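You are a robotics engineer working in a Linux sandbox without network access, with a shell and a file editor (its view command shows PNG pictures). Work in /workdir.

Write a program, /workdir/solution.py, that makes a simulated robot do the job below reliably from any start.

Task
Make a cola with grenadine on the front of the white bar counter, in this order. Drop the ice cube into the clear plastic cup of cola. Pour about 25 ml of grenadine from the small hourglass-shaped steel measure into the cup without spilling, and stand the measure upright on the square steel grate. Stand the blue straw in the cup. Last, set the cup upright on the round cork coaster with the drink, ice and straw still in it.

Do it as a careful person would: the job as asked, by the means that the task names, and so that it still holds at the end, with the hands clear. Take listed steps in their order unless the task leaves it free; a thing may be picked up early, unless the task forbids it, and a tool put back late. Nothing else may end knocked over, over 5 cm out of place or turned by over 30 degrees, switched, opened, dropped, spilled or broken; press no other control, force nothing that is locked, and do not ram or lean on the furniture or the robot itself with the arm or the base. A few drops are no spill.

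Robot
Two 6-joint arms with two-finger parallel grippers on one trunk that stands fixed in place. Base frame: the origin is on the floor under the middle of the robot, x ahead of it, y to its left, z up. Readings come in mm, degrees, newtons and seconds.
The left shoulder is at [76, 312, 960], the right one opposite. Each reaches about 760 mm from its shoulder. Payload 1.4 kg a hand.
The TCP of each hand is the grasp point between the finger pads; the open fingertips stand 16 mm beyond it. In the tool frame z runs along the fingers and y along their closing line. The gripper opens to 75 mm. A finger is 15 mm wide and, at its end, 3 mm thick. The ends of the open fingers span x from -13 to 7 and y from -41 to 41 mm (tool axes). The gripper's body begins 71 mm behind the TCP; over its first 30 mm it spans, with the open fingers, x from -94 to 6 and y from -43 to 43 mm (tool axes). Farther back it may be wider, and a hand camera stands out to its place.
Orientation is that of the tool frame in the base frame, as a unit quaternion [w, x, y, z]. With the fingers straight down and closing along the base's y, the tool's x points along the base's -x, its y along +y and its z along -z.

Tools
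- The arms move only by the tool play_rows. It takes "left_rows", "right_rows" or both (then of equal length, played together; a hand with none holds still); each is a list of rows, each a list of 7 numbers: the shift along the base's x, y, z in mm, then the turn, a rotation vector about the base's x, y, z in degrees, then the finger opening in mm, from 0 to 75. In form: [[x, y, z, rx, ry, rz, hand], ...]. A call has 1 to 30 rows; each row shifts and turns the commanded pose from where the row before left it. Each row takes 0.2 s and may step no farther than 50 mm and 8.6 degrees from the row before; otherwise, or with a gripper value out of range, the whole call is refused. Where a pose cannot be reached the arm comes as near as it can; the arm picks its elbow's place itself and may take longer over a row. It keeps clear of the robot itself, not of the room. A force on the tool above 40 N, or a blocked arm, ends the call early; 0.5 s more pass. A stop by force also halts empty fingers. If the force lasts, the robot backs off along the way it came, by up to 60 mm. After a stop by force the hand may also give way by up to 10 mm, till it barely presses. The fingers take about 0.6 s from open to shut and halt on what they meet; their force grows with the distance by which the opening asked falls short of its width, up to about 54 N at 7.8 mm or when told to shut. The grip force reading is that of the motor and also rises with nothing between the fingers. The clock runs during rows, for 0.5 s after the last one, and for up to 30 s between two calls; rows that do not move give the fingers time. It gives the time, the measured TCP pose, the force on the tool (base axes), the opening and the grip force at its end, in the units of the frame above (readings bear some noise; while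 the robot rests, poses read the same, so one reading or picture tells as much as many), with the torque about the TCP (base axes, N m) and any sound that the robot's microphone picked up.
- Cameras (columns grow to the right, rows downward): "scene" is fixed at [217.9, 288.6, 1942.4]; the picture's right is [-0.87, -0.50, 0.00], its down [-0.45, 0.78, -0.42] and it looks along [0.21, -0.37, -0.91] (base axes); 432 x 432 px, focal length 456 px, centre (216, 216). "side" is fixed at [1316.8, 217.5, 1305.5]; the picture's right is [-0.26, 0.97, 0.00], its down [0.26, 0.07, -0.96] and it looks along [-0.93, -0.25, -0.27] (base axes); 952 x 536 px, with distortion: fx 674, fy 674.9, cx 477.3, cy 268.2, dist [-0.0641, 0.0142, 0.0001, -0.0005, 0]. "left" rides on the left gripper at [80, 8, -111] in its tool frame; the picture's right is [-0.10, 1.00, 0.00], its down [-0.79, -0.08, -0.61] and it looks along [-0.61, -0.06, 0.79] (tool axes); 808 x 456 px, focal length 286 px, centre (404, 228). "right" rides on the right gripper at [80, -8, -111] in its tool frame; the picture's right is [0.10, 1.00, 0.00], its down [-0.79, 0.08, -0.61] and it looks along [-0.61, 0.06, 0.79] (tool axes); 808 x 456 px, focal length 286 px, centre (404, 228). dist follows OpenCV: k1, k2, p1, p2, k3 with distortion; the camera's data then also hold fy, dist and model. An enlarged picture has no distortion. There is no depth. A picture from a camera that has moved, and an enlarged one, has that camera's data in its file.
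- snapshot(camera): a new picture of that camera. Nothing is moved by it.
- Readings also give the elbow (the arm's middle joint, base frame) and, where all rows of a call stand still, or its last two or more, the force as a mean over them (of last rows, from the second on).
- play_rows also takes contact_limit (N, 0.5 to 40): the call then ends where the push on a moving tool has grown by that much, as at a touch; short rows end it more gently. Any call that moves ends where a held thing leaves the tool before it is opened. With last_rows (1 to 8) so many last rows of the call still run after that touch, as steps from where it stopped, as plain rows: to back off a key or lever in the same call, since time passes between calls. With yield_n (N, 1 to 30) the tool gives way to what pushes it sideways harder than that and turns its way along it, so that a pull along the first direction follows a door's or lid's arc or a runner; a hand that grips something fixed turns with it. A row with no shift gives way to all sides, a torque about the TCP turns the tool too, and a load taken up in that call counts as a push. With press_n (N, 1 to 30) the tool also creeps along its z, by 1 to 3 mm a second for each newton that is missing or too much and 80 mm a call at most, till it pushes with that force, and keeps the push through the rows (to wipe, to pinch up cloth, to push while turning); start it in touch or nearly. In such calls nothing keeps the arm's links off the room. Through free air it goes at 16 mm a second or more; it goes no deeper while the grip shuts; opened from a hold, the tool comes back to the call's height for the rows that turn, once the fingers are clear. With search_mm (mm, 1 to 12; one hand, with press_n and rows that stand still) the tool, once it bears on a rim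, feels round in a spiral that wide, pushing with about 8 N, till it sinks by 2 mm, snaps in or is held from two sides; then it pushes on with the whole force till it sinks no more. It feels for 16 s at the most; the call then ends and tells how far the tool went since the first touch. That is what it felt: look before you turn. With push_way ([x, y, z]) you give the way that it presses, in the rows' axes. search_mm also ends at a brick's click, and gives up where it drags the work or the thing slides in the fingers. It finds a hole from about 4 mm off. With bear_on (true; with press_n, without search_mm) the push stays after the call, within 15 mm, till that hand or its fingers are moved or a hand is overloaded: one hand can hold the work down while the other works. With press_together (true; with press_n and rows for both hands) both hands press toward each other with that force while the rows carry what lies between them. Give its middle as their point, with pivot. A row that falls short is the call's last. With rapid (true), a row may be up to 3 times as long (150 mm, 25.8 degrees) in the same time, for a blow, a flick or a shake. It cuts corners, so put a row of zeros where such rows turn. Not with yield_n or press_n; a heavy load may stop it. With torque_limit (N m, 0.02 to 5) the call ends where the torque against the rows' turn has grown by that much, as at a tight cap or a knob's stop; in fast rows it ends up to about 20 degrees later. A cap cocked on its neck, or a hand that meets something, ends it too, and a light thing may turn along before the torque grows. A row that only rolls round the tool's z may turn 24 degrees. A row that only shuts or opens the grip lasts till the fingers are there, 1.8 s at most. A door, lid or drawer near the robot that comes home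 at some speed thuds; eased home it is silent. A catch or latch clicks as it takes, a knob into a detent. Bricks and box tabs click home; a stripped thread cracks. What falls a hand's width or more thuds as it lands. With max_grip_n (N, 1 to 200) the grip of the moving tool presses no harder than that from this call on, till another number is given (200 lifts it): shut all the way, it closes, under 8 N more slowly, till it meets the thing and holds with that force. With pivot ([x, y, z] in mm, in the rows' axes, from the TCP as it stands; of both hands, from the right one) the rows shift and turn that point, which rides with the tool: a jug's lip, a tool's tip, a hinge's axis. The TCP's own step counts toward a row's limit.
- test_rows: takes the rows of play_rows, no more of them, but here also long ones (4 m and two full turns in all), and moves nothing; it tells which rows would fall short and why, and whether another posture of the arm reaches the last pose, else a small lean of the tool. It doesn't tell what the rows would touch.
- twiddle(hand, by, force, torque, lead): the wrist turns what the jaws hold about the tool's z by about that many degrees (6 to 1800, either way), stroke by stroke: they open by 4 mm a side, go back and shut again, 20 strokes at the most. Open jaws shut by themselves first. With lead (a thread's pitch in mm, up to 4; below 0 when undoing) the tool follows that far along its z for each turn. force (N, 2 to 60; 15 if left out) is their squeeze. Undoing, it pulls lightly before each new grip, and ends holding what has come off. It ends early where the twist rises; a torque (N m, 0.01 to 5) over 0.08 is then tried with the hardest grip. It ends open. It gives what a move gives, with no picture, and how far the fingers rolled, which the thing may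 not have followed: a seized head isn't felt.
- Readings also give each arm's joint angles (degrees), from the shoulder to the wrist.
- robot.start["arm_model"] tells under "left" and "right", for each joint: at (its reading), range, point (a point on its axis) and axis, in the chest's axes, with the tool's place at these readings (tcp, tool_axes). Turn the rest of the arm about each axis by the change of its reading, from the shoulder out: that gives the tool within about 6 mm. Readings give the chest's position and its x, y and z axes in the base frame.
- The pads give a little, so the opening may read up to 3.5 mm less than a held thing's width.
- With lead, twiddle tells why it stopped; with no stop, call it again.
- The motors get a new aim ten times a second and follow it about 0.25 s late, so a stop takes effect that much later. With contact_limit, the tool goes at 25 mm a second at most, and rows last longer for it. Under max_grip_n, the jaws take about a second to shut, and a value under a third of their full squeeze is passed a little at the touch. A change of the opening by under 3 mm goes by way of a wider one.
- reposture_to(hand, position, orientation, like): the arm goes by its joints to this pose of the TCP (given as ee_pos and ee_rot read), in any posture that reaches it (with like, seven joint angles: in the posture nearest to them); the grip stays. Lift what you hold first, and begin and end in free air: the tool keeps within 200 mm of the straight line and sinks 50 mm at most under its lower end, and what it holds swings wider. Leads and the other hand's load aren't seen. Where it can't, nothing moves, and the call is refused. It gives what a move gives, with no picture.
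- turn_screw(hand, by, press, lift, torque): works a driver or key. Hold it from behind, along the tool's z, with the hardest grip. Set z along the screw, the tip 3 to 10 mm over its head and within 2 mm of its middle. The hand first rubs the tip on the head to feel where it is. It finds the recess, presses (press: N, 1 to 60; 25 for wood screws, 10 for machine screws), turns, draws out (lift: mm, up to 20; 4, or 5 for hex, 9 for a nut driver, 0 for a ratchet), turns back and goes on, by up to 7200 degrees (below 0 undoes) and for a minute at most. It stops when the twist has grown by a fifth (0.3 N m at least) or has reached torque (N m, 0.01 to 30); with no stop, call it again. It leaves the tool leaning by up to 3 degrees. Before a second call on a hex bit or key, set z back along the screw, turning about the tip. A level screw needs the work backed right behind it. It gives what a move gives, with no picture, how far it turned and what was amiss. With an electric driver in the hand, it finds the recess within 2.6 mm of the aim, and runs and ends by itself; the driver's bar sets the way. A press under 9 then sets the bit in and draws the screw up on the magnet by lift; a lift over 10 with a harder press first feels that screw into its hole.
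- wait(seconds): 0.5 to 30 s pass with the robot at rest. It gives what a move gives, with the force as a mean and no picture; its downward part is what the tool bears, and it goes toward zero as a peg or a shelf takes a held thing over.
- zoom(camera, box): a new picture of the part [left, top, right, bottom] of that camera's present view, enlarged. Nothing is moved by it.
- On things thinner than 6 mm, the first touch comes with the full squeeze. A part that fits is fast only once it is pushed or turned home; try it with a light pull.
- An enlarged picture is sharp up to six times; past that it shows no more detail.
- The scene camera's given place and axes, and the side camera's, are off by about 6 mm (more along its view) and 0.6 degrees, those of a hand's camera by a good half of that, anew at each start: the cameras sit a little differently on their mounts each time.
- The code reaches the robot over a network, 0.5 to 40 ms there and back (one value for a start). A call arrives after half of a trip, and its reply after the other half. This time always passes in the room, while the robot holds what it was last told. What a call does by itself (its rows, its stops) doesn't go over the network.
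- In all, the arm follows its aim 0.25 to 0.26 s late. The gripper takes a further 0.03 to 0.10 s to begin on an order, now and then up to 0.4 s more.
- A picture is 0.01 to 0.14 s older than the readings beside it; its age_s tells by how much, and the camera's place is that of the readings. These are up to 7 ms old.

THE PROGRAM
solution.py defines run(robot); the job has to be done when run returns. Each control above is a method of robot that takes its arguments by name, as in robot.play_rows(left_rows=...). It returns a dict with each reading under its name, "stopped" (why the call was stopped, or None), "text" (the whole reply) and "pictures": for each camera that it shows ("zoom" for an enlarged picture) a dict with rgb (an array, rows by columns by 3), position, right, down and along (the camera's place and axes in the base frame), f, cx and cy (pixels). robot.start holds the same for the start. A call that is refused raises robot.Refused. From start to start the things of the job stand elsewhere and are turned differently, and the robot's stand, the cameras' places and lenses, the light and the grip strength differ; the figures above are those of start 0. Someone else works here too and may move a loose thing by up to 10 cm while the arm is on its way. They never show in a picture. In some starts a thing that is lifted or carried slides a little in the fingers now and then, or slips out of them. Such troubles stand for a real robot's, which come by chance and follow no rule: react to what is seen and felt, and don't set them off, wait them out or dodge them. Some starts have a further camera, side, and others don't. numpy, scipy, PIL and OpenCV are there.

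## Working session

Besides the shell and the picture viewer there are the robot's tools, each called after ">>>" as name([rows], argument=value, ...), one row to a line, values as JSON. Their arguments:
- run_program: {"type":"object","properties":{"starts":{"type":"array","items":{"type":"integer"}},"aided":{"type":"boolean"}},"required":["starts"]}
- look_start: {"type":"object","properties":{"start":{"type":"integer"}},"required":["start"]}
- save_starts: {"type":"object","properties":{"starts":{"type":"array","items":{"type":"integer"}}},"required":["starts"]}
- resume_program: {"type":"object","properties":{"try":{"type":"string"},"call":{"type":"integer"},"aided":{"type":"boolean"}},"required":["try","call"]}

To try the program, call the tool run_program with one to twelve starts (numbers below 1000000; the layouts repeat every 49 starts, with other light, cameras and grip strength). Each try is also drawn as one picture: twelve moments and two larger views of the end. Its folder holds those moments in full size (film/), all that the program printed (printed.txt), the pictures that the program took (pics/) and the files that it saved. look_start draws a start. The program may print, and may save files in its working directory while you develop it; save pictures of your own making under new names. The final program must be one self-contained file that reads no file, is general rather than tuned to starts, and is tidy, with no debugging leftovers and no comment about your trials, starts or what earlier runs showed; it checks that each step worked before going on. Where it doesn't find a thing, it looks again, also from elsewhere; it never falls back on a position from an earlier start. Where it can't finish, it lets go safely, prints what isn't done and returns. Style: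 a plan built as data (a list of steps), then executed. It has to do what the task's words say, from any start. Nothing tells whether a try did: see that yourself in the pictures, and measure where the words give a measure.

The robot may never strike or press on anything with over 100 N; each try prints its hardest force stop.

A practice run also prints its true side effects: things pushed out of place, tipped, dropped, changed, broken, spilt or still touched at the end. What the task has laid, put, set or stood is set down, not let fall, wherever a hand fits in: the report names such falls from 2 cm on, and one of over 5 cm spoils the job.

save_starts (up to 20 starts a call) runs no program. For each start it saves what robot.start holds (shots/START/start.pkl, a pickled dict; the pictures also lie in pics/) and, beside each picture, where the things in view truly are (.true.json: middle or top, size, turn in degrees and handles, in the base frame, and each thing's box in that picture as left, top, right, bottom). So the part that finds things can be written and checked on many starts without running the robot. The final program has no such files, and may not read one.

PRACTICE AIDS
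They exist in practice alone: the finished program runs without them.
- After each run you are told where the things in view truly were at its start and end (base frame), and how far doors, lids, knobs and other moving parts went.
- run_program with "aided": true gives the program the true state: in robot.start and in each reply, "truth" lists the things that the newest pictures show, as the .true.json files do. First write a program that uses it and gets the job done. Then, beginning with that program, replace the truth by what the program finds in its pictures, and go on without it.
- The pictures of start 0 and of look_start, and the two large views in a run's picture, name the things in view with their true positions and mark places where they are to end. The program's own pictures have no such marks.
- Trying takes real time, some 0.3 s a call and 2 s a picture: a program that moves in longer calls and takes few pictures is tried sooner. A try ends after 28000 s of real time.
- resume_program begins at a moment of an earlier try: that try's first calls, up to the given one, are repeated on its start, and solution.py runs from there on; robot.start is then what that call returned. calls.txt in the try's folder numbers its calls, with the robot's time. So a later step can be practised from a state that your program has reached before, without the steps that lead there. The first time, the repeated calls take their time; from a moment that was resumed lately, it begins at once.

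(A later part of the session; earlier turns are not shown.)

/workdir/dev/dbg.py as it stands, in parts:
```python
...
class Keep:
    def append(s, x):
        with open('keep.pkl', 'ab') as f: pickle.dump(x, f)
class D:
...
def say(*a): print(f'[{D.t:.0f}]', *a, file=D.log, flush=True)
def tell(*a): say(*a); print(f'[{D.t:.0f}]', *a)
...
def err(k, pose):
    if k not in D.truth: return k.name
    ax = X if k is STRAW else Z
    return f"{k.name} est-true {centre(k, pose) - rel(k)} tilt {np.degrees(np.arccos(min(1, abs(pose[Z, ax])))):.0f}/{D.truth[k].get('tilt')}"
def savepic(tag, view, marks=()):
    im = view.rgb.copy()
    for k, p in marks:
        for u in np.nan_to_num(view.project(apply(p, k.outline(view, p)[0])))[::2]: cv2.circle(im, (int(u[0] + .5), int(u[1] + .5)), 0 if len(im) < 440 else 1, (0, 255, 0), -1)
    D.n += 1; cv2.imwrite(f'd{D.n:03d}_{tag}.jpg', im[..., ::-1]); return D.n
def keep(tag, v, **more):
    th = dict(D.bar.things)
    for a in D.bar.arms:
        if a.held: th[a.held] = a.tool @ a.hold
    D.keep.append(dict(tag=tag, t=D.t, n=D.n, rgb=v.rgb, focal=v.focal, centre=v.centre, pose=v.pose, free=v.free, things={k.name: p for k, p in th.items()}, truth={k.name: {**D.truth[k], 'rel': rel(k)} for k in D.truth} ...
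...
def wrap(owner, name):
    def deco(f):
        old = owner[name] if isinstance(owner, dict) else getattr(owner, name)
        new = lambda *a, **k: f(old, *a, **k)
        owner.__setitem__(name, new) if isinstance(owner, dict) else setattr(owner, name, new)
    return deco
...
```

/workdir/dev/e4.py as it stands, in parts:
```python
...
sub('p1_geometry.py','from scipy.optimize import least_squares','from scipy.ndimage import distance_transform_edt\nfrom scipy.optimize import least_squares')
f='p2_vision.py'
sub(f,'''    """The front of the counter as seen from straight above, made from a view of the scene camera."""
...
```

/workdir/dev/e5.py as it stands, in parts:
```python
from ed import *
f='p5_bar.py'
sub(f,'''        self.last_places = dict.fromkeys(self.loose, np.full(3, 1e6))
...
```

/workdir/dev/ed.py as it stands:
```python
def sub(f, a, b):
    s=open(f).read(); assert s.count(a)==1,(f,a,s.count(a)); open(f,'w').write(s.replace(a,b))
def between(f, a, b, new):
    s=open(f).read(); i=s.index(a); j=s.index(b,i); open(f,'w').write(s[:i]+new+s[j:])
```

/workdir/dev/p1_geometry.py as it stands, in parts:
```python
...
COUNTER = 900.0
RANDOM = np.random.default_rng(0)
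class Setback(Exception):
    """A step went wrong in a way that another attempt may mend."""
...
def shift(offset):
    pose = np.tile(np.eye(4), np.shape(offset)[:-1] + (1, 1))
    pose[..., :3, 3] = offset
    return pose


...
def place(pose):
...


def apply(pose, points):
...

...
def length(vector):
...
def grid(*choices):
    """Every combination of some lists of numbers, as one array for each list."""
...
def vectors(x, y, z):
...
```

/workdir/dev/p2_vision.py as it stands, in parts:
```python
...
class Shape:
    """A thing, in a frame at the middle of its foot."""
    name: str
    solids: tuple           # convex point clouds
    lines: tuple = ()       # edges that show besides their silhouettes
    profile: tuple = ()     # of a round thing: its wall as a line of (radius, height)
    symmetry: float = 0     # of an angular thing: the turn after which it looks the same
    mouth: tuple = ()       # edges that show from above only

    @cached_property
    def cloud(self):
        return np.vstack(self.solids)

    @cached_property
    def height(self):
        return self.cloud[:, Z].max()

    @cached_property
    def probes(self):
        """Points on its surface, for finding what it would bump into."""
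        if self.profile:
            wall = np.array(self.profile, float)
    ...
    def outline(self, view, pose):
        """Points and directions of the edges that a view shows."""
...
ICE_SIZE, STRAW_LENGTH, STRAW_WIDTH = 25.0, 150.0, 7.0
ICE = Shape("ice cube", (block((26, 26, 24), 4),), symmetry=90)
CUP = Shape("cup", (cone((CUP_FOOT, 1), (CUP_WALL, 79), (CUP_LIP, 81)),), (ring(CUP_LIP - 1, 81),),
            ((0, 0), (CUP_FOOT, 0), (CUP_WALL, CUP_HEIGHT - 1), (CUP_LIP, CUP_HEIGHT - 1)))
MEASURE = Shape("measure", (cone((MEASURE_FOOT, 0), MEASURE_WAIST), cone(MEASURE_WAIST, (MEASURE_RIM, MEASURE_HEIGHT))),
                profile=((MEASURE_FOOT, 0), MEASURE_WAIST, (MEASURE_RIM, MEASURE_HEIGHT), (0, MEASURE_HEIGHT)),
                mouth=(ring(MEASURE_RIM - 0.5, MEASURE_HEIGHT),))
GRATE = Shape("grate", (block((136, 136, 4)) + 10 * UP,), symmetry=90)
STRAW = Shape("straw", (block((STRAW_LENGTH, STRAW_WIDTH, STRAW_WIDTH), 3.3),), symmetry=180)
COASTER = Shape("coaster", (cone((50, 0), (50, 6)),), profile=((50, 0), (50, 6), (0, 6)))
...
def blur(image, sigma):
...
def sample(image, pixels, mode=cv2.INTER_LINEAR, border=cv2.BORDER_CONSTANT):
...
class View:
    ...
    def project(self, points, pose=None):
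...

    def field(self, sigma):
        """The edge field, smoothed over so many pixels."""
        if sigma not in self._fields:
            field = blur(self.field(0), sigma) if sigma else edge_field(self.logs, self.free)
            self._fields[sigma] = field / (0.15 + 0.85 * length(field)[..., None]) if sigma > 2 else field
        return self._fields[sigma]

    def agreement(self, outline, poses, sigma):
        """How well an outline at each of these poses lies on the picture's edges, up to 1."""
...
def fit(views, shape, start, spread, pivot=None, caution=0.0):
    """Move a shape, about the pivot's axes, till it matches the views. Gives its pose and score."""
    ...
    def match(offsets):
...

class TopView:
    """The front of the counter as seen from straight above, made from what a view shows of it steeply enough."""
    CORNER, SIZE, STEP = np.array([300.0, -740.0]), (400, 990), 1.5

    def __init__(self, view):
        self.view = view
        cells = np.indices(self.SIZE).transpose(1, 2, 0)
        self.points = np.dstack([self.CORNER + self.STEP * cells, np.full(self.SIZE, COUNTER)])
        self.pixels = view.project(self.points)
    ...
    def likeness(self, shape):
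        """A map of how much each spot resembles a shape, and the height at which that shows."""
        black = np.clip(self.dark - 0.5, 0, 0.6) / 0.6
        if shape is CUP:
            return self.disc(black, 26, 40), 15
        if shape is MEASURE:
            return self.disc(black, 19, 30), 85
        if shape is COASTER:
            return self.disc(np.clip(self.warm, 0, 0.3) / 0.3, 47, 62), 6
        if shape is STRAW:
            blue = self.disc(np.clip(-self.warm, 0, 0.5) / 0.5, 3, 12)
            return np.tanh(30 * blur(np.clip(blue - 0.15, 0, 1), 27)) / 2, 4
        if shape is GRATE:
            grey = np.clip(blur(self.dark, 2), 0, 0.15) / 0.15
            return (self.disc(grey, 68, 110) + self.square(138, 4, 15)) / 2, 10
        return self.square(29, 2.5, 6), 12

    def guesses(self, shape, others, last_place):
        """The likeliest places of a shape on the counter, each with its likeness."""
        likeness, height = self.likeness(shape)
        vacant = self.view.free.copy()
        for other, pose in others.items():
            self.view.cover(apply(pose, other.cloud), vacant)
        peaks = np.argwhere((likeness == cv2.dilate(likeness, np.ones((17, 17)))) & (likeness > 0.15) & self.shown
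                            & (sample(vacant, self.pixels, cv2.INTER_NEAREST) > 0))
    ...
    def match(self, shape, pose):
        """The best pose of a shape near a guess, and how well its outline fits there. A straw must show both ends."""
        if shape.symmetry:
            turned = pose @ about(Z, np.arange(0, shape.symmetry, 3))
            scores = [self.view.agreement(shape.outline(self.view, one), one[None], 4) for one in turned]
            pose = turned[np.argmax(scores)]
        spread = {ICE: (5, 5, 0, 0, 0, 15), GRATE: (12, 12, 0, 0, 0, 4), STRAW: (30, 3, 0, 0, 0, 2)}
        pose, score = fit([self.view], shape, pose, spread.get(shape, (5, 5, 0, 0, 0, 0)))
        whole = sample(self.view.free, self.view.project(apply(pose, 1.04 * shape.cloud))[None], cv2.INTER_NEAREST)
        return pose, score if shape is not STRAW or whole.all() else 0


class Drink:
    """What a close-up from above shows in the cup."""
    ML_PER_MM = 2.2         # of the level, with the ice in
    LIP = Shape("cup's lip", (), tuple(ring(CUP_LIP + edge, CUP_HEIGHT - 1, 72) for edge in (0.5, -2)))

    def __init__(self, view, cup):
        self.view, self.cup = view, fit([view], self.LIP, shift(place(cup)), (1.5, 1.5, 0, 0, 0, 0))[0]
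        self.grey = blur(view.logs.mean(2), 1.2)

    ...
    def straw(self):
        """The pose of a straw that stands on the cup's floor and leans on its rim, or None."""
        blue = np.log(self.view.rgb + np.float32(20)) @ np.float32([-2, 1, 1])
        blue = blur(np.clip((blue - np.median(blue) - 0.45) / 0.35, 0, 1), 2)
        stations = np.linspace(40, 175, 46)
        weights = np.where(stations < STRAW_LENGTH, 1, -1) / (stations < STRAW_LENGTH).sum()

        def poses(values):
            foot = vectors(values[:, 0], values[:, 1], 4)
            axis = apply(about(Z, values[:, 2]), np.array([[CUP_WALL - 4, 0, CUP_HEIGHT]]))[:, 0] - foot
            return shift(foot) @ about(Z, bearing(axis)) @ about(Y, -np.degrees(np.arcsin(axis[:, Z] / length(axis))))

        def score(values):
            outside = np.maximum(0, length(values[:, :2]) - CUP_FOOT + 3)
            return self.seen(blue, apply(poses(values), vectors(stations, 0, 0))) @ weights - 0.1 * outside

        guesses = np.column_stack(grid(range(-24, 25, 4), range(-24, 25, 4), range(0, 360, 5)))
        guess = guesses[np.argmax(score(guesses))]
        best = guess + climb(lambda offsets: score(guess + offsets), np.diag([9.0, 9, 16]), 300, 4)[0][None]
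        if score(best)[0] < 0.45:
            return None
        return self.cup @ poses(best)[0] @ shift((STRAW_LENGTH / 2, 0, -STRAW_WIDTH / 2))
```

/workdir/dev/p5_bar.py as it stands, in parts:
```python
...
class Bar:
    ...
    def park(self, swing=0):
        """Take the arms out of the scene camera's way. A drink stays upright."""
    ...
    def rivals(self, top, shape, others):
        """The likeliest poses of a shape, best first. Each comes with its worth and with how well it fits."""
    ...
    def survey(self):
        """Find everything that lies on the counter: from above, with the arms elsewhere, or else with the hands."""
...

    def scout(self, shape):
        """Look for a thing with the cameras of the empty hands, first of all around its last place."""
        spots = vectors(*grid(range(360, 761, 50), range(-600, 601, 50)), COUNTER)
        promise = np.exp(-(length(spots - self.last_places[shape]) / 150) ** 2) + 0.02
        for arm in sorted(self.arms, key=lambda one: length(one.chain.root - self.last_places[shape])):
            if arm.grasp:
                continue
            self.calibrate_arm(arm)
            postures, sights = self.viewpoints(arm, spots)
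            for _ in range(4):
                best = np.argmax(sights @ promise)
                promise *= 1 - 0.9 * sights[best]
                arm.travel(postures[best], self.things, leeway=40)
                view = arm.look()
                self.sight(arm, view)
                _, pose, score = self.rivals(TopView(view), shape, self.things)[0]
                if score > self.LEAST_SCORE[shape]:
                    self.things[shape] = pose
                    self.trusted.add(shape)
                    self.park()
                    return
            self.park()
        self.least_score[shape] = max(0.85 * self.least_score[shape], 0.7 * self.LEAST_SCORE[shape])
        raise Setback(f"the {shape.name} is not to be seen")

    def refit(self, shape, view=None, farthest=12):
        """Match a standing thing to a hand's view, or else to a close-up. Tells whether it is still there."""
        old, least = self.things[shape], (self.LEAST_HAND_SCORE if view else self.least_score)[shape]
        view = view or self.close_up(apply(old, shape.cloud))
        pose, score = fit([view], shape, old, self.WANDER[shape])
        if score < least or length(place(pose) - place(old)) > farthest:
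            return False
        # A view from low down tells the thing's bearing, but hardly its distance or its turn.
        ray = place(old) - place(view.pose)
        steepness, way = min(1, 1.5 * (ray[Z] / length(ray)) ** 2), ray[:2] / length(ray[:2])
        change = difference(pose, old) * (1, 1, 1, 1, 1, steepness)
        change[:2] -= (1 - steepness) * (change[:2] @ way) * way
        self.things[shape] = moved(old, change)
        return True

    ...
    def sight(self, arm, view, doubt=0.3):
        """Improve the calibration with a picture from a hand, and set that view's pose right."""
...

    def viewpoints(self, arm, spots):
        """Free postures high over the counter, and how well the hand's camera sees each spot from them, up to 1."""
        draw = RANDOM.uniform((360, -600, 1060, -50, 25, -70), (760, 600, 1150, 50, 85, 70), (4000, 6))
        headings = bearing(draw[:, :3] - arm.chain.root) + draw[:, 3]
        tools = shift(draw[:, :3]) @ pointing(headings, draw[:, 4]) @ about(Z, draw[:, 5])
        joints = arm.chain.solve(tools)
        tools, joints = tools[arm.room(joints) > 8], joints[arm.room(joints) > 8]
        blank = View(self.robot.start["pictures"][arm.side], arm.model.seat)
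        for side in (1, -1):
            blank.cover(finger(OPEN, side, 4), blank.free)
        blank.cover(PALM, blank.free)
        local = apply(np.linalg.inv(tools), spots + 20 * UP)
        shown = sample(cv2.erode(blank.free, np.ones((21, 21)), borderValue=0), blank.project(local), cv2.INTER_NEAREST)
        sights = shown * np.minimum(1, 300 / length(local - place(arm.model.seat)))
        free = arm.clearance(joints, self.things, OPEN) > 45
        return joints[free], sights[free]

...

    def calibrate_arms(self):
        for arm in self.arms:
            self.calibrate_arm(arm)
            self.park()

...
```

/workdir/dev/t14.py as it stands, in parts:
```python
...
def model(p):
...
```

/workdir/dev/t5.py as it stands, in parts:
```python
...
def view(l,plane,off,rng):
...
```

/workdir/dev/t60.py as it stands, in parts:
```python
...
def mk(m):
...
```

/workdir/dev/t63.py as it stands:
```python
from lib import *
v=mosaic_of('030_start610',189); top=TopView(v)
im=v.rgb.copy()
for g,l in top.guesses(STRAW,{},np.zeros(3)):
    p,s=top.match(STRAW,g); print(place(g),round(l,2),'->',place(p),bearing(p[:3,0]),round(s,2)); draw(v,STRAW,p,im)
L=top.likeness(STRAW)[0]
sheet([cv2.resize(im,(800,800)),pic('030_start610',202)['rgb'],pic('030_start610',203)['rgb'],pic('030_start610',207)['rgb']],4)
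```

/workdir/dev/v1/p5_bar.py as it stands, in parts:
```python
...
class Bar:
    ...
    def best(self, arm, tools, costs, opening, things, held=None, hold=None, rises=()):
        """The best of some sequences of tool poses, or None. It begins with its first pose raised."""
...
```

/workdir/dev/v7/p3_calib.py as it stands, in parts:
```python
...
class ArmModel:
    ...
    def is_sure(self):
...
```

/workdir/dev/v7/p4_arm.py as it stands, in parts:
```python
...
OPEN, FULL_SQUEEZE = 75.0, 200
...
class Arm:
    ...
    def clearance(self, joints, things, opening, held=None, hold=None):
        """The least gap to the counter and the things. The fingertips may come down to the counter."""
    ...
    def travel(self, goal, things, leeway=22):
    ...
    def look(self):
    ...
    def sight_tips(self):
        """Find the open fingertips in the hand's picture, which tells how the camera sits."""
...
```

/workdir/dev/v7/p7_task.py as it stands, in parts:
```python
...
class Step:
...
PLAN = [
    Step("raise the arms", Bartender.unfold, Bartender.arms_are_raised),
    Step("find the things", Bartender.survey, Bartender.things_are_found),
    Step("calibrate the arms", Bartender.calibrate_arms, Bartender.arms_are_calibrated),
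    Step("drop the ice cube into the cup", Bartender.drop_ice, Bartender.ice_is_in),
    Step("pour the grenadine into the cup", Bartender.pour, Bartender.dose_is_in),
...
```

View /workdir/a.png

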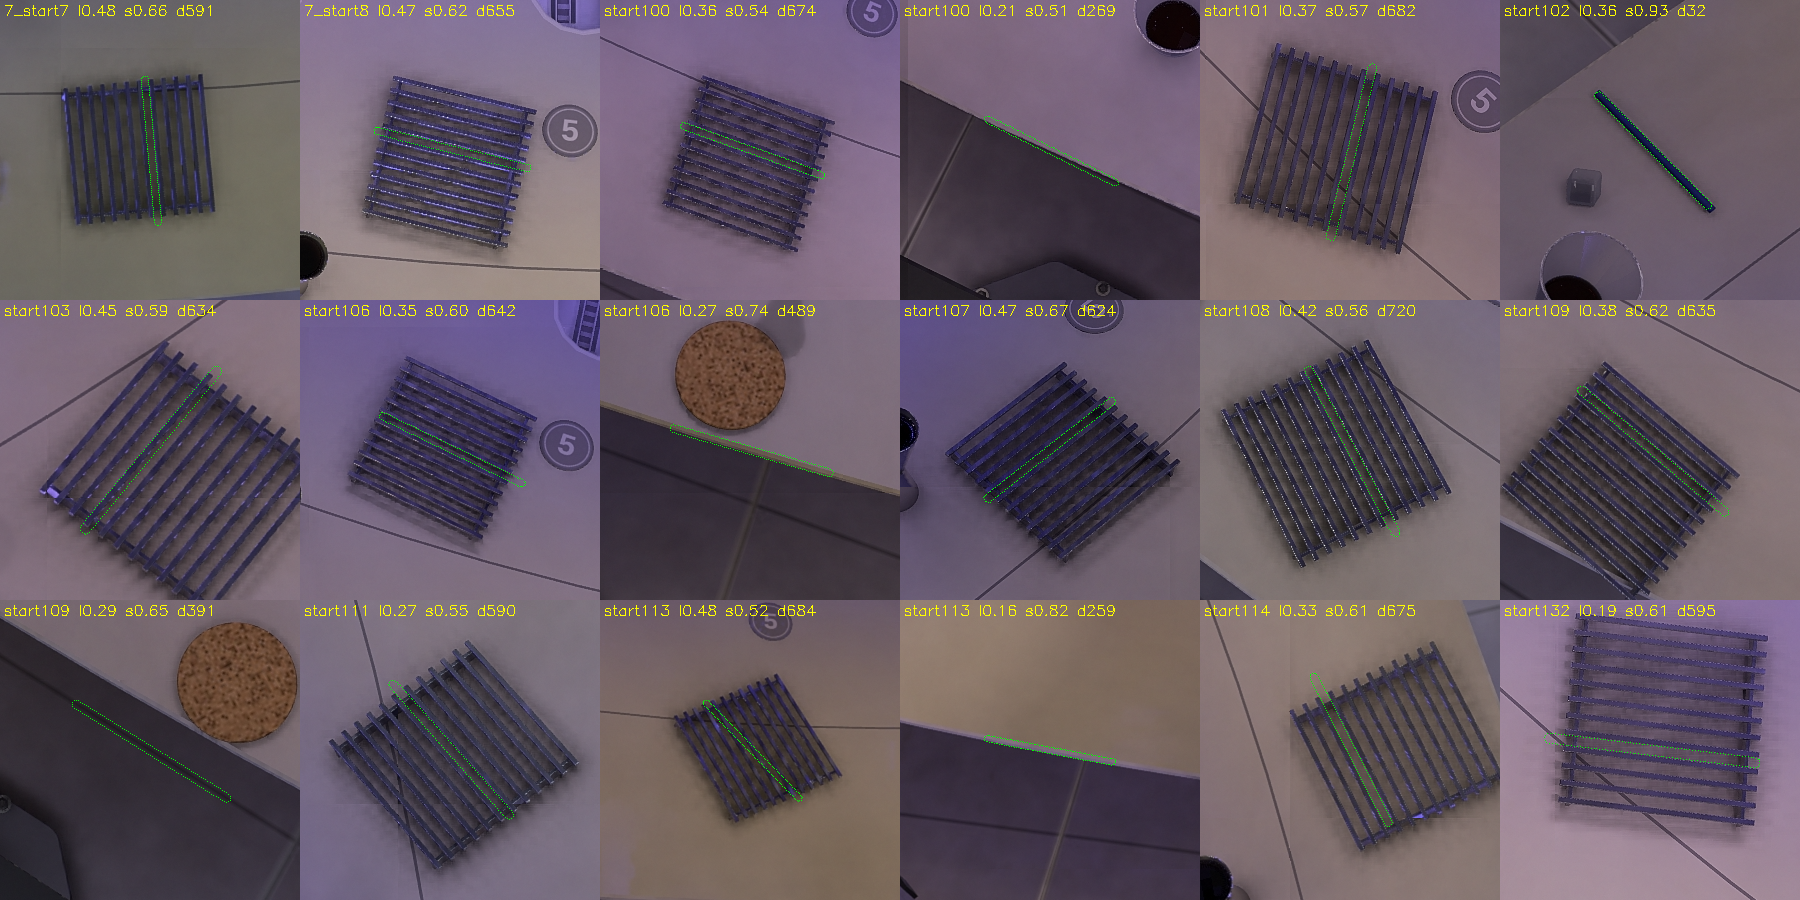

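```bash
cd /workdir/dev; cat > t66.py <<'E'
from t60 import *
def prof(v,p):
    blue=np.log(v.rgb+np.float32(20))@np.float32([-2,1,1]); st=np.arange(-150,151)
    mid,*sides=sample(blur(blue,1),v.project(apply(p,vectors(st,np.array([[0],[-12],[12]]),3.5))))
    return mid-np.maximum(*sides)
def one4(m):
    v=mk(m); top=TopView(v); out=[]
    oth={o:shift((*m[6][o.name][:2],900)) for o in (CUP,MEASURE,COASTER) if o.name in m[6]}
    for g,l in top.guesses(STRAW,oth,np.zeros(3)):
        p,sc=top.match(STRAW,g); d=length(place(p)[:2]-m[6]['straw'][:2]); out.append((d,l,sc,prof(v,p)))
    return out
if __name__=='__main__':
  with Pool(2) as P: R=sum(P.map(one4,M),[])
  pickle.dump(R,open('strawprof.pkl','wb'))
  T=np.array([r[3] for r in R if r[0]<40]);F=np.array([r[3] for r in R if r[0]>=40])
  print('true median',np.sort(np.median(T[:,80:220],1))[[0,1,2,5,50,-1]],'p5',np.sort(np.percentile(T[:,85:215],5,axis=1))[:6]);print('false median',np.sort(np.median(F[:,80:220],1))[-6:])
  for th in (.15,.2,.25,.3,.4):
    c=lambda A:np.array([np.convolve(a>th,np.ones(150),'same') for a in A])
    print(th,'true cover',np.sort(c(T).max(1))[[0,1,2,5,50]],'count',np.sort((T>th).sum(1))[[0,1,50,-2,-1]],'off',np.percentile([np.flatnonzero(x==x.max()).mean()-150.5 for x in c(T)],[0,5,50,95,100]),'false',np.sort(c(F).max(1))[-4:])
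E
python t66.py
```

```text
true median [0.95 0.96 1.1  1.12 1.18 1.52] p5 [0.92 0.92 1.04 1.04 1.05 1.05]
false median [-0.   -0.   -0.   -0.    0.    0.02]
0.15 true cover [150. 150. 150. 150. 150.] count [150 151 153 155 156] off [-1.  -0.5  0.   0.5  1.5] false [26. 30. 30. 56.]
0.2 true cover [150. 150. 150. 150. 150.] count [150 150 152 155 155] off [-1.  -0.5  0.   0.5  1.5] false [15. 21. 24. 26.]
0.25 true cover [150. 150. 150. 150. 150.] count [150 150 152 155 155] off [-1.  -0.5  0.   0.5  1.5] false [ 7. 12. 15. 23.]
0.3 true cover [150. 150. 150. 150. 150.] count [150 150 151 154 155] off [-1.  -0.5  0.   0.5  2. ] false [ 5.  6.  7. 18.]
0.4 true cover [149. 149. 149. 150. 150.] count [149 149 151 154 154] off [-1.5 -0.5  0.   0.5  2. ] false [0. 0. 2. 3.]
```

```bash
cd /workdir/dev; cat > e6.py <<'E'
from ed import *
f='p2_vision.py'
sub(f,' A straw must show both ends."""','"""')
between(f,'        whole = sample(self.view.free','class Drink','''        if shape is STRAW:
            stripe = self.stripe(pose)
            score *= np.interp(len(stripe) / STRAW_LENGTH, (0.8, 0.97), (0, 1))
            pose = pose @ shift((np.median(stripe) if score else 0, 0, 0))
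        return pose, score

    def stripe(self, straw):
        """At which mm along a straw's line it is bluer than on both sides."""
        stations = np.arange(-STRAW_LENGTH, STRAW_LENGTH + 1)
        lines = apply(straw, vectors(stations, np.array([[0], [-12], [12]]), STRAW_WIDTH / 2))
        middle, *sides = sample(blur(self.view.blue, 1), self.view.project(lines))
        return stations[middle - np.maximum(*sides) > 0.35]


''')
sub(f,'''    def field(self, sigma):''','''    @cached_property
    def blue(self):
        return np.log(self.rgb + np.float32(20)) @ np.float32([-2, 1, 1])

    def field(self, sigma):''')
sub(f,'''        blue = np.log(self.view.rgb + np.float32(20)) @ np.float32([-2, 1, 1])
        blue = blur(np.clip((blue - np.median(blue) - 0.45) / 0.35, 0, 1), 2)
''','''        blue = blur(np.clip((self.view.blue - np.median(self.view.blue) - 0.45) / 0.35, 0, 1), 2)
''')
E
python e6.py; python t63.py
cat > x17.py <<'E'
# scouting test: the scene camera is made blind to one thing after another
del PLAN[3:]
D.blind=None
@wrap(Bar, 'spot')
def _(old, s, top, shape, *a):
    return (np.eye(4),0) if shape is D.blind else old(s, top, shape, *a)
@wrap(Bar, 'rivals')
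def _(old, s, top, shape, *a):
    r = old(s, top, shape, *a)
    if top.view.rgb.shape[1] == 808:
        keep('scout', top.view, shape=shape.name); say('scout', '%.2f' % r[0][2], err(shape, r[0][1]), 'pic', savepic('scout', top.view, [(shape, r[0][1])]))
    return r
def _blind(bar):
    for k in (STRAW, ICE, COASTER, GRATE, MEASURE, CUP):
        D.blind = k; n = D.n
        if k in (ICE, GRATE): bar.last_places[k] = bar.last_places[k] + (60, -70, 0)
        try: bar.survey(); tell('SCOUTED', err(k, bar.things[k]))
        except Setback as e: tell('FAILED', e)
    D.blind = 'done'
PLAN.append(Step('scout', _blind, lambda bar: D.blind == 'done'))
E
./build.sh dev x17.py
```

```text
[401.44 362.46 900.  ] 0.35 -> [404.59 362.82 900.  ] 0.24336910429795117 0.96
1900 ../solution.py
```

>>> run_program(starts=[620,621,622,623], aided=true)

```text
start 620: the program ran to its end; ended at 291 s after 266 calls; force stops 0; side effects: none; picture: runs/031_start620/film.png
truly, at the start (base frame, mm): ice cube middle [421.0, 65.0, 912.0], turned -137.0 degrees; clear plastic cup middle [547.0, 29.0, 941.0], turned -123.0 degrees; spirit measure middle [655.0, -236.0, 944.0], turned 116.0 degrees; drip tray grate middle [435.0, -278.0, 907.0], turned -76.0 degrees; paper straw middle [430.0, 270.0, 904.0], turned -90.0 degrees; cup lane top [547.0, 29.0, 904.0], turned -123.0 degrees; coaster middle [551.0, -109.0, 903.0], turned -85.0 degrees
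truly, at the end (base frame, mm): ice cube middle [421.0, 65.0, 912.0], turned -137.0 degrees; clear plastic cup middle [547.0, 29.0, 941.0], turned -123.0 degrees; spirit measure middle [655.0, -236.0, 944.0], turned 116.0 degrees; drip tray grate middle [435.0, -278.0, 907.0], turned -76.0 degrees; paper straw middle [430.0, 270.0, 904.0], turned -90.0 degrees; cup lane top [547.0, 29.0, 904.0], turned -123.0 degrees; coaster middle [551.0, -109.0, 903.0], turned -85.0 degrees
[109] SCOUTED straw est-true [-2.8  1.2 -0.5] tilt 90/90
[136] SCOUTED ice cube est-true [-1.1  0.2  0. ] tilt 0/0
[164] SCOUTED coaster est-true [-2.4 -1.1  0. ] tilt 0/0
[189] SCOUTED grate est-true [-3.6 -3.2  0. ] tilt 0/0
[262] FAILED the measure is not to be seen
[291] SCOUTED cup est-true [-0.8 -2.8 -0.5] tilt 0/0
The drink stands on the coaster.
[291] calls 266 real 461 cpu 51 MB 391

start 621: the program ran to its end; ended at 248 s after 258 calls; force stops 0; side effects: none; picture: runs/031_start621/film.png
truly, at the start (base frame, mm): ice cube middle [753.0, 192.0, 912.0], turned -150.0 degrees; clear plastic cup middle [554.0, 241.0, 941.0], turned -89.0 degrees; spirit measure middle [620.0, 68.0, 944.0], turned 79.0 degrees; drip tray grate middle [815.0, -140.0, 907.0], turned 74.0 degrees; paper straw middle [580.0, 420.0, 904.0], turned -90.0 degrees; cup lane top [554.0, 241.0, 904.0], turned -89.0 degrees; coaster middle [531.0, -32.0, 903.0], turned 98.0 degrees
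truly, at the end (base frame, mm): ice cube middle [753.0, 192.0, 912.0], turned -150.0 degrees; clear plastic cup middle [554.0, 241.0, 941.0], turned -89.0 degrees; spirit measure middle [620.0, 68.0, 944.0], turned 79.0 degrees; drip tray grate middle [815.0, -140.0, 907.0], turned 74.0 degrees; paper straw middle [580.0, 420.0, 904.0], turned -90.0 degrees; cup lane top [554.0, 241.0, 904.0], turned -89.0 degrees; coaster middle [531.0, -32.0, 903.0], turned 98.0 degrees
[99] SCOUTED straw est-true [ 2.8  2.4 -0.5] tilt 90/90
[129] SCOUTED ice cube est-true [-3.6 -0.7  0. ] tilt 0/0
[155] SCOUTED coaster est-true [-1.4  1.1  0. ] tilt 0/0
[180] SCOUTED grate est-true [-10.1  -7.2   0. ] tilt 0/0
[222] SCOUTED measure est-true [ 1.3 -1.1  0. ] tilt 0/0
[248] SCOUTED cup est-true [ 5.4 -1.7 -0.5] tilt 0/0
The drink stands on the coaster.
[248] calls 258 real 422 cpu 46 MB 389

start 622: the program ran to its end; ended at 314 s after 277 calls; force stops 0; side effects: none; picture: runs/031_start622/film.png
truly, at the start (base frame, mm): ice cube middle [714.0, 330.0, 912.0], turned -76.0 degrees; clear plastic cup middle [524.0, 298.0, 941.0], turned 177.0 degrees; spirit measure middle [730.0, 250.0, 944.0], turned 112.0 degrees; drip tray grate middle [711.0, 5.0, 907.0], turned 36.0 degrees; paper straw middle [530.0, 570.0, 904.0], turned -90.0 degrees; cup lane top [524.0, 298.0, 904.0], turned 177.0 degrees; coaster middle [510.0, 123.0, 903.0], turned 1.0 degrees
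truly, at the end (base frame, mm): ice cube middle [714.0, 330.0, 912.0], turned -76.0 degrees; clear plastic cup middle [524.0, 298.0, 941.0], turned 177.0 degrees; spirit measure middle [730.0, 250.0, 944.0], turned 112.0 degrees; drip tray grate middle [711.0, 5.0, 907.0], turned 36.0 degrees; paper straw middle [530.0, 570.0, 904.0], turned -90.0 degrees; cup lane top [524.0, 298.0, 904.0], turned 177.0 degrees; coaster middle [510.0, 123.0, 903.0], turned 1.0 degrees
[106] SCOUTED straw est-true [ 4.5  0.9 -0.5] tilt 90/90
[161] SCOUTED ice cube est-true [-342.8 -158.1    0. ] tilt 0/0
[188] SCOUTED coaster est-true [ 1.9 -2.7  0. ] tilt 0/0
[214] SCOUTED grate est-true [ 1.7 -2.1  0. ] tilt 0/0
[283] FAILED the measure is not to be seen
[314] SCOUTED cup est-true [ 7.3  1.6 -0.5] tilt 0/0
The drink stands on the coaster.
[314] calls 277 real 501 cpu 58 MB 395

start 623: the program ran to its end; ended at 270 s after 265 calls; force stops 0; side effects: none; picture: runs/031_start623/film.png
truly, at the start (base frame, mm): ice cube middle [427.0, -24.0, 912.0], turned -88.0 degrees; clear plastic cup middle [459.0, -116.0, 941.0], turned 21.0 degrees; spirit measure middle [670.0, -340.0, 944.0], turned 2.0 degrees; drip tray grate middle [514.0, -451.0, 907.0], turned 35.0 degrees; paper straw middle [430.0, 170.0, 904.0], turned -90.0 degrees; cup lane top [459.0, -116.0, 904.0], turned 21.0 degrees; coaster middle [490.0, -265.0, 903.0], turned 83.0 degrees
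truly, at the end (base frame, mm): ice cube middle [427.0, -24.0, 912.0], turned -88.0 degrees; clear plastic cup middle [459.0, -116.0, 941.0], turned 21.0 degrees; spirit measure middle [670.0, -340.0, 944.0], turned 2.0 degrees; drip tray grate middle [514.0, -451.0, 907.0], turned 35.0 degrees; paper straw middle [430.0, 170.0, 904.0], turned -90.0 degrees; cup lane top [459.0, -116.0, 904.0], turned 21.0 degrees; coaster middle [490.0, -265.0, 903.0], turned 83.0 degrees
[100] SCOUTED straw est-true [ 5.6 -0.1 -0.5] tilt 90/90
[131] SCOUTED ice cube est-true [-0.1  0.4  0. ] tilt 0/0
[157] SCOUTED coaster est-true [-0.7 -0.2  0. ] tilt 0/0
[180] SCOUTED grate est-true [-11.4   9.2   0. ] tilt 0/0
[244] FAILED the measure is not to be seen
[270] SCOUTED cup est-true [ 0.6  2.5 -0.5] tilt 0/0
The drink stands on the coaster.
[270] calls 265 real 452 cpu 51 MB 407
```

```bash
cd /workdir/dev; grep -h scout ../runs/031_start62*/log.txt | cut -c1-110; rm -f /workdir/a.png; python tile.py /workdir/a.png 3 640 $(grep "scout.*ice" ../runs/031_start622/log.txt | awk '{printf "../runs/031_start622/d%03d_scout.jpg ", $NF}') $(grep "scout.*measure" ../runs/031_start622/log.txt | awk '{printf "../runs/031_start622/d%03d_scout.jpg ", $NF}' | cut -d' ' -f1-5)
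```

```text
[101] scout 0.95 straw est-true [-2.8  1.2 -0.5] tilt 90/90 pic 4
[127] scout 0.59 ice cube est-true [-1.1  0.2  0. ] tilt 0/0 pic 8
[155] scout 0.81 coaster est-true [-2.4 -1.1  0. ] tilt 0/0 pic 12
[181] scout 0.45 grate est-true [-3.6 -3.2  0. ] tilt 0/0 pic 16
[208] scout 0.00 measure est-true [-658.   241.7 -900. ] tilt 0/0 pic 20
[214] scout 0.00 measure est-true [-658.   241.7 -900. ] tilt 0/0 pic 21
[219] scout 0.00 measure est-true [-658.   241.7 -900. ] tilt 0/0 pic 22
[223] scout 0.00 measure est-true [-658.   241.7 -900. ] tilt 0/0 pic 23
[238] scout 0.00 measure est-true [-658.   241.7 -900. ] tilt 0/0 pic 24
[243] scout 0.00 measure est-true [-658.   241.7 -900. ] tilt 0/0 pic 25
[247] scout 0.00 measure est-true [-658.   241.7 -900. ] tilt 0/0 pic 26
[252] scout 0.00 measure est-true [-658.   241.7 -900. ] tilt 0/0 pic 27
[282] scout 0.49 cup est-true [-0.8 -2.8 -0.5] tilt 0/0 pic 31
[291] == scout True real 351
[92] scout 0.92 straw est-true [ 2.8  2.4 -0.5] tilt 90/90 pic 4
[115] scout 0.22 ice cube est-true [-76.9  -0.2   0. ] tilt 0/0 pic 8
[119] scout 0.64 ice cube est-true [-3.6 -0.7  0. ] tilt 0/0 pic 9
[146] scout 0.85 coaster est-true [-1.4  1.1  0. ] tilt 0/0 pic 13
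[171] scout 0.53 grate est-true [-10.1  -7.2   0. ] tilt 0/0 pic 17
[199] scout 0.00 measure est-true [-616.5  -70.4 -900. ] tilt 0/0 pic 23
[204] scout 0.09 measure est-true [-250.8   69.6    0. ] tilt 0/0 pic 24
[209] scout 0.00 measure est-true [-616.5  -70.4 -900. ] tilt 0/0 pic 25
[213] scout 0.67 measure est-true [ 1.3 -1.1  0. ] tilt 0/0 pic 26
[239] scout 0.57 cup est-true [ 5.4 -1.7 -0.5] tilt 0/0 pic 30
[248] == scout True real 314
[98] scout 0.91 straw est-true [ 4.5  0.9 -0.5] tilt 90/90 pic 4
[122] scout 0.49 ice cube est-true [ 1.4 -1.4  0. ] tilt 0/0 pic 8
[127] scout 0.42 ice cube est-true [ 1.9 -1.   0. ] tilt 0/0 pic 9
[132] scout 0.35 ice cube est-true [-339.1   52.9    0. ] tilt 0/0 pic 10
[138] scout 0.32 ice cube est-true [-358.6 -340.5    0. ] tilt 0/0 pic 11
[153] scout 0.54 ice cube est-true [-342.8 -158.1    0. ] tilt 0/0 pic 12
[180] scout 0.82 coaster est-true [ 1.9 -2.7  0. ] tilt 0/0 pic 16
[205] scout 0.61 grate est-true [ 1.7 -2.1  0. ] tilt 0/0 pic 20
[232] scout 0.14 measure est-true [-165.9 -115.6    0. ] tilt 0/0 pic 24
[236] scout 0.00 measure est-true [-722. -250. -900.] tilt 0/0 pic 25
[240] scout 0.12 measure est-true [-365.1 -266.2    0. ] tilt 0/0 pic 26
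[243] scout 0.10 measure est-true [-355.1 -283.2    0. ] tilt 0/0 pic 27
[259] scout 0.00 measure est-true [-722. -250. -900.] tilt 0/0 pic 28
[264] scout 0.33 measure est-true [-393.1 -443.     0. ] tilt 0/0 pic 29
[269] scout 0.25 measure est-true [-405.4 -852.9    0. ] tilt 0/0 pic 30
[274] scout 0.00 measure est-true [-722. -250. -900.] tilt 0/0 pic 31
[301] scout 0.35 cup est-true [ 7.9 -4.1 -0.5] tilt 0/0 pic 35
[306] scout 0.42 cup est-true [ 7.3  1.6 -0.5] tilt 0/0 pic 36
[314] == scout True real 393
[92] scout 0.82 straw est-true [ 5.6 -0.1 -0.5] tilt 90/90 pic 4
[117] scout 0.49 ice cube est-true [-1.1 -1.   0. ] tilt 0/0 pic 8
[122] scout 0.69 ice cube est-true [-0.1  0.4  0. ] tilt 0/0 pic 9
[149] scout 0.87 coaster est-true [-0.7 -0.2  0. ] tilt 0/0 pic 13
[173] scout 0.50 grate est-true [-11.4   9.2   0. ] tilt 0/0 pic 17
[197] scout 0.00 measure est-true [-666.8  340.1 -900. ] tilt 0/0 pic 21
[202] scout 0.00 measure est-true [-666.8  340.1 -900. ] tilt 0/0 pic 22
[206] scout 0.00 measure est-true [-666.8  340.1 -900. ] tilt 0/0 pic 23
[210] scout 0.00 measure est-true [-666.8  340.1 -900. ] tilt 0/0 pic 24
[222] scout 0.00 measure est-true [-666.8  340.1 -900. ] tilt 0/0 pic 25
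[227] scout 0.00 measure est-true [-666.8  340.1 -900. ] tilt 0/0 pic 26
[234] scout 0.17 measure est-true [ -24.1 1034.5    0. ] tilt 0/0 pic 27
[238] scout 0.00 measure est-true [-666.8  340.1 -900. ] tilt 0/0 pic 28
[262] scout 0.64 cup est-true [ 0.6  2.5 -0.5] tilt 0/0 pic 32
[270] == scout True real 344
```

View /workdir/a.png

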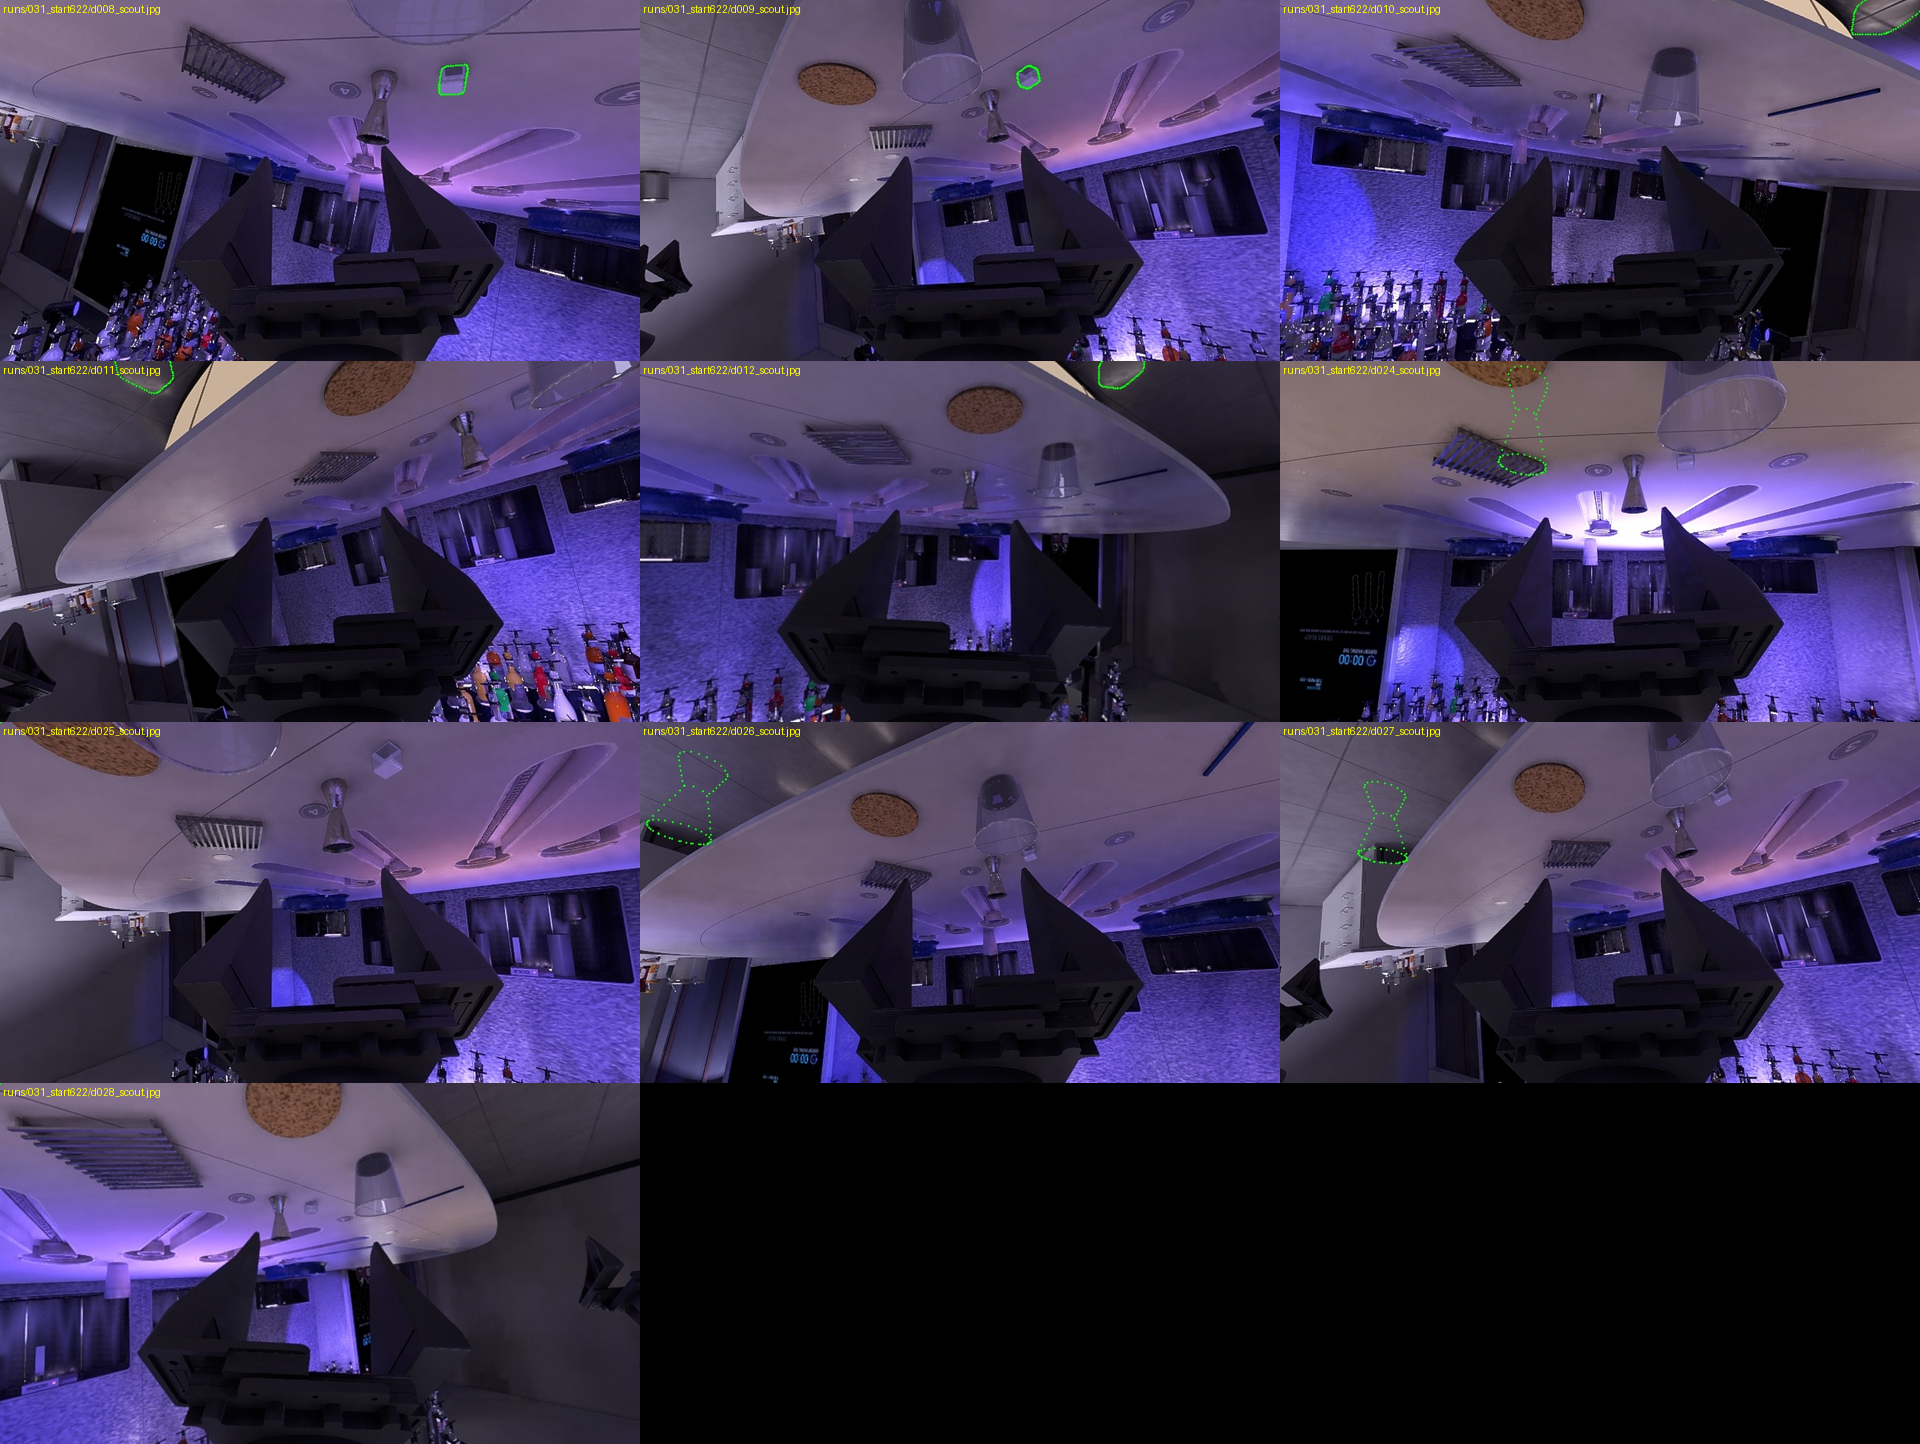

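```bash
cd /workdir/dev; cat > e7.py <<'E'
from ed import *
f='p5_bar.py'
between(f,'    def scout(self, shape):','    def refit(self','''    def outlooks(self, point):
        """Views from the empty hands of the counter's front, and most of all of what lies around a point."""
        spots = vectors(*grid(range(360, 761, 50), range(-600, 601, 50)), COUNTER)
        weights = np.exp(-(length(spots - point) / 120) ** 2) + 0.01
        for arm in sorted(self.arms, key=lambda one: length(one.chain.root - point)):
            if not arm.grasp:
                self.calibrate_arm(arm)
                for joints in self.viewpoints(arm, spots, weights, 5):
                    arm.travel(joints, self.things, leeway=40)
                    view = arm.look()
                    self.sight(arm, view)
                    yield view
                self.park()

    def scout(self, shape):
        """Find a thing with the hands' cameras. Two views have to agree on it."""
        views, guesses, last_place = [], [], self.last_places[shape]
        for view in self.outlooks(last_place):
            views.append(view)
            matches = [rival[1:] for rival in self.rivals(TopView(view), shape, self.things)]
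            if shape.profile:
                matches.append(fit([view], shape, shift(last_place), (50, 50, 0, 0, 0, 0)))
            guesses += [pose for pose, score in matches if score > self.LEAST_HAND_SCORE[shape]]
            if guesses and len(views) > 1:
                pose, score = max((cross_check(views, shape, guess) for guess in guesses), key=lambda match: match[1])
                if score > self.LEAST_HAND_SCORE[shape]:
                    self.things[shape] = pose
                    self.trusted.add(shape)
                    self.park()
                    return
        self.least_score[shape] = max(0.85 * self.least_score[shape], 0.7 * self.LEAST_SCORE[shape])
        raise Setback(f"the {shape.name} is not to be seen")

''')
between(f,'    def viewpoints(self, arm, spots):','        draw = RANDOM','''    def viewpoints(self, arm, spots, weights, count):
        """Postures, as unlike as can be, from which a hand's camera sees much of some weighted spots."""
''')
between(f,'        sights = shown * np.minimum','    def calibrate_arms','''        worth = (shown * np.minimum(1, 300 / length(local - place(arm.model.seat))) * weights).sum(1)
        worth *= arm.clearance(joints, self.things, OPEN) > 45
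        novelty = np.full(len(joints), 60.0)
        for _ in range(count):
            chosen = joints[np.argmax(worth * novelty)]
            novelty = np.minimum(novelty, length(joints - chosen))
            yield chosen

    def calibrate_arm(self, arm):
        for joints in self.viewpoints(arm, np.array([place(pose) for pose in self.things.values()]), 1, 10):
            if arm.model.is_sure():
                break
            arm.travel(joints, self.things, leeway=40)
            if arm.model.tips is None:
                arm.sight_tips()
            self.sight(arm, arm.look(), 1 if len(arm.model.sightings) < 2 else 0.5)

''')
f='p2_vision.py'
sub(f,'''class TopView:''','''def cross_check(views, shape, guess):
    """Fit a standing thing to the two views that suit a guess best. Gives its pose and the worse of their scores."""
    def score(view, pose, sigma):
        return view.agreement(shape.outline(view, pose), pose[None], sigma)[0]

    pair = sorted(views, key=lambda view: score(view, guess, 2))[-2:]
    pose = fit(pair, shape, guess, (6, 6, 0, 0, 0, 4 if shape.symmetry else 0))[0]
    return pose, min(score(view, pose, 1) for view in pair)


class TopView:''')
f='x17.py'
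sub(f,"def _blind(bar):","""@wrap(globals(), 'cross_check')
def _(old, views, shape, g):
    r = old(views, shape, g); say('cross', len(views), '%.2f' % r[1], err(shape, r[0])); return r
def _blind(bar):""")
sub(f,"if k in (ICE, GRATE): bar.last_places[k] = bar.last_places[k] + (60, -70, 0)","a = RANDOM.uniform(0, 7); bar.last_places[k] = bar.last_places[k] + (100 * np.cos(a), 100 * np.sin(a), 0)")
E
python e7.py; awk 'length>120' p*.py; ./build.sh dev x17.py
```

```text
1920 ../solution.py
```

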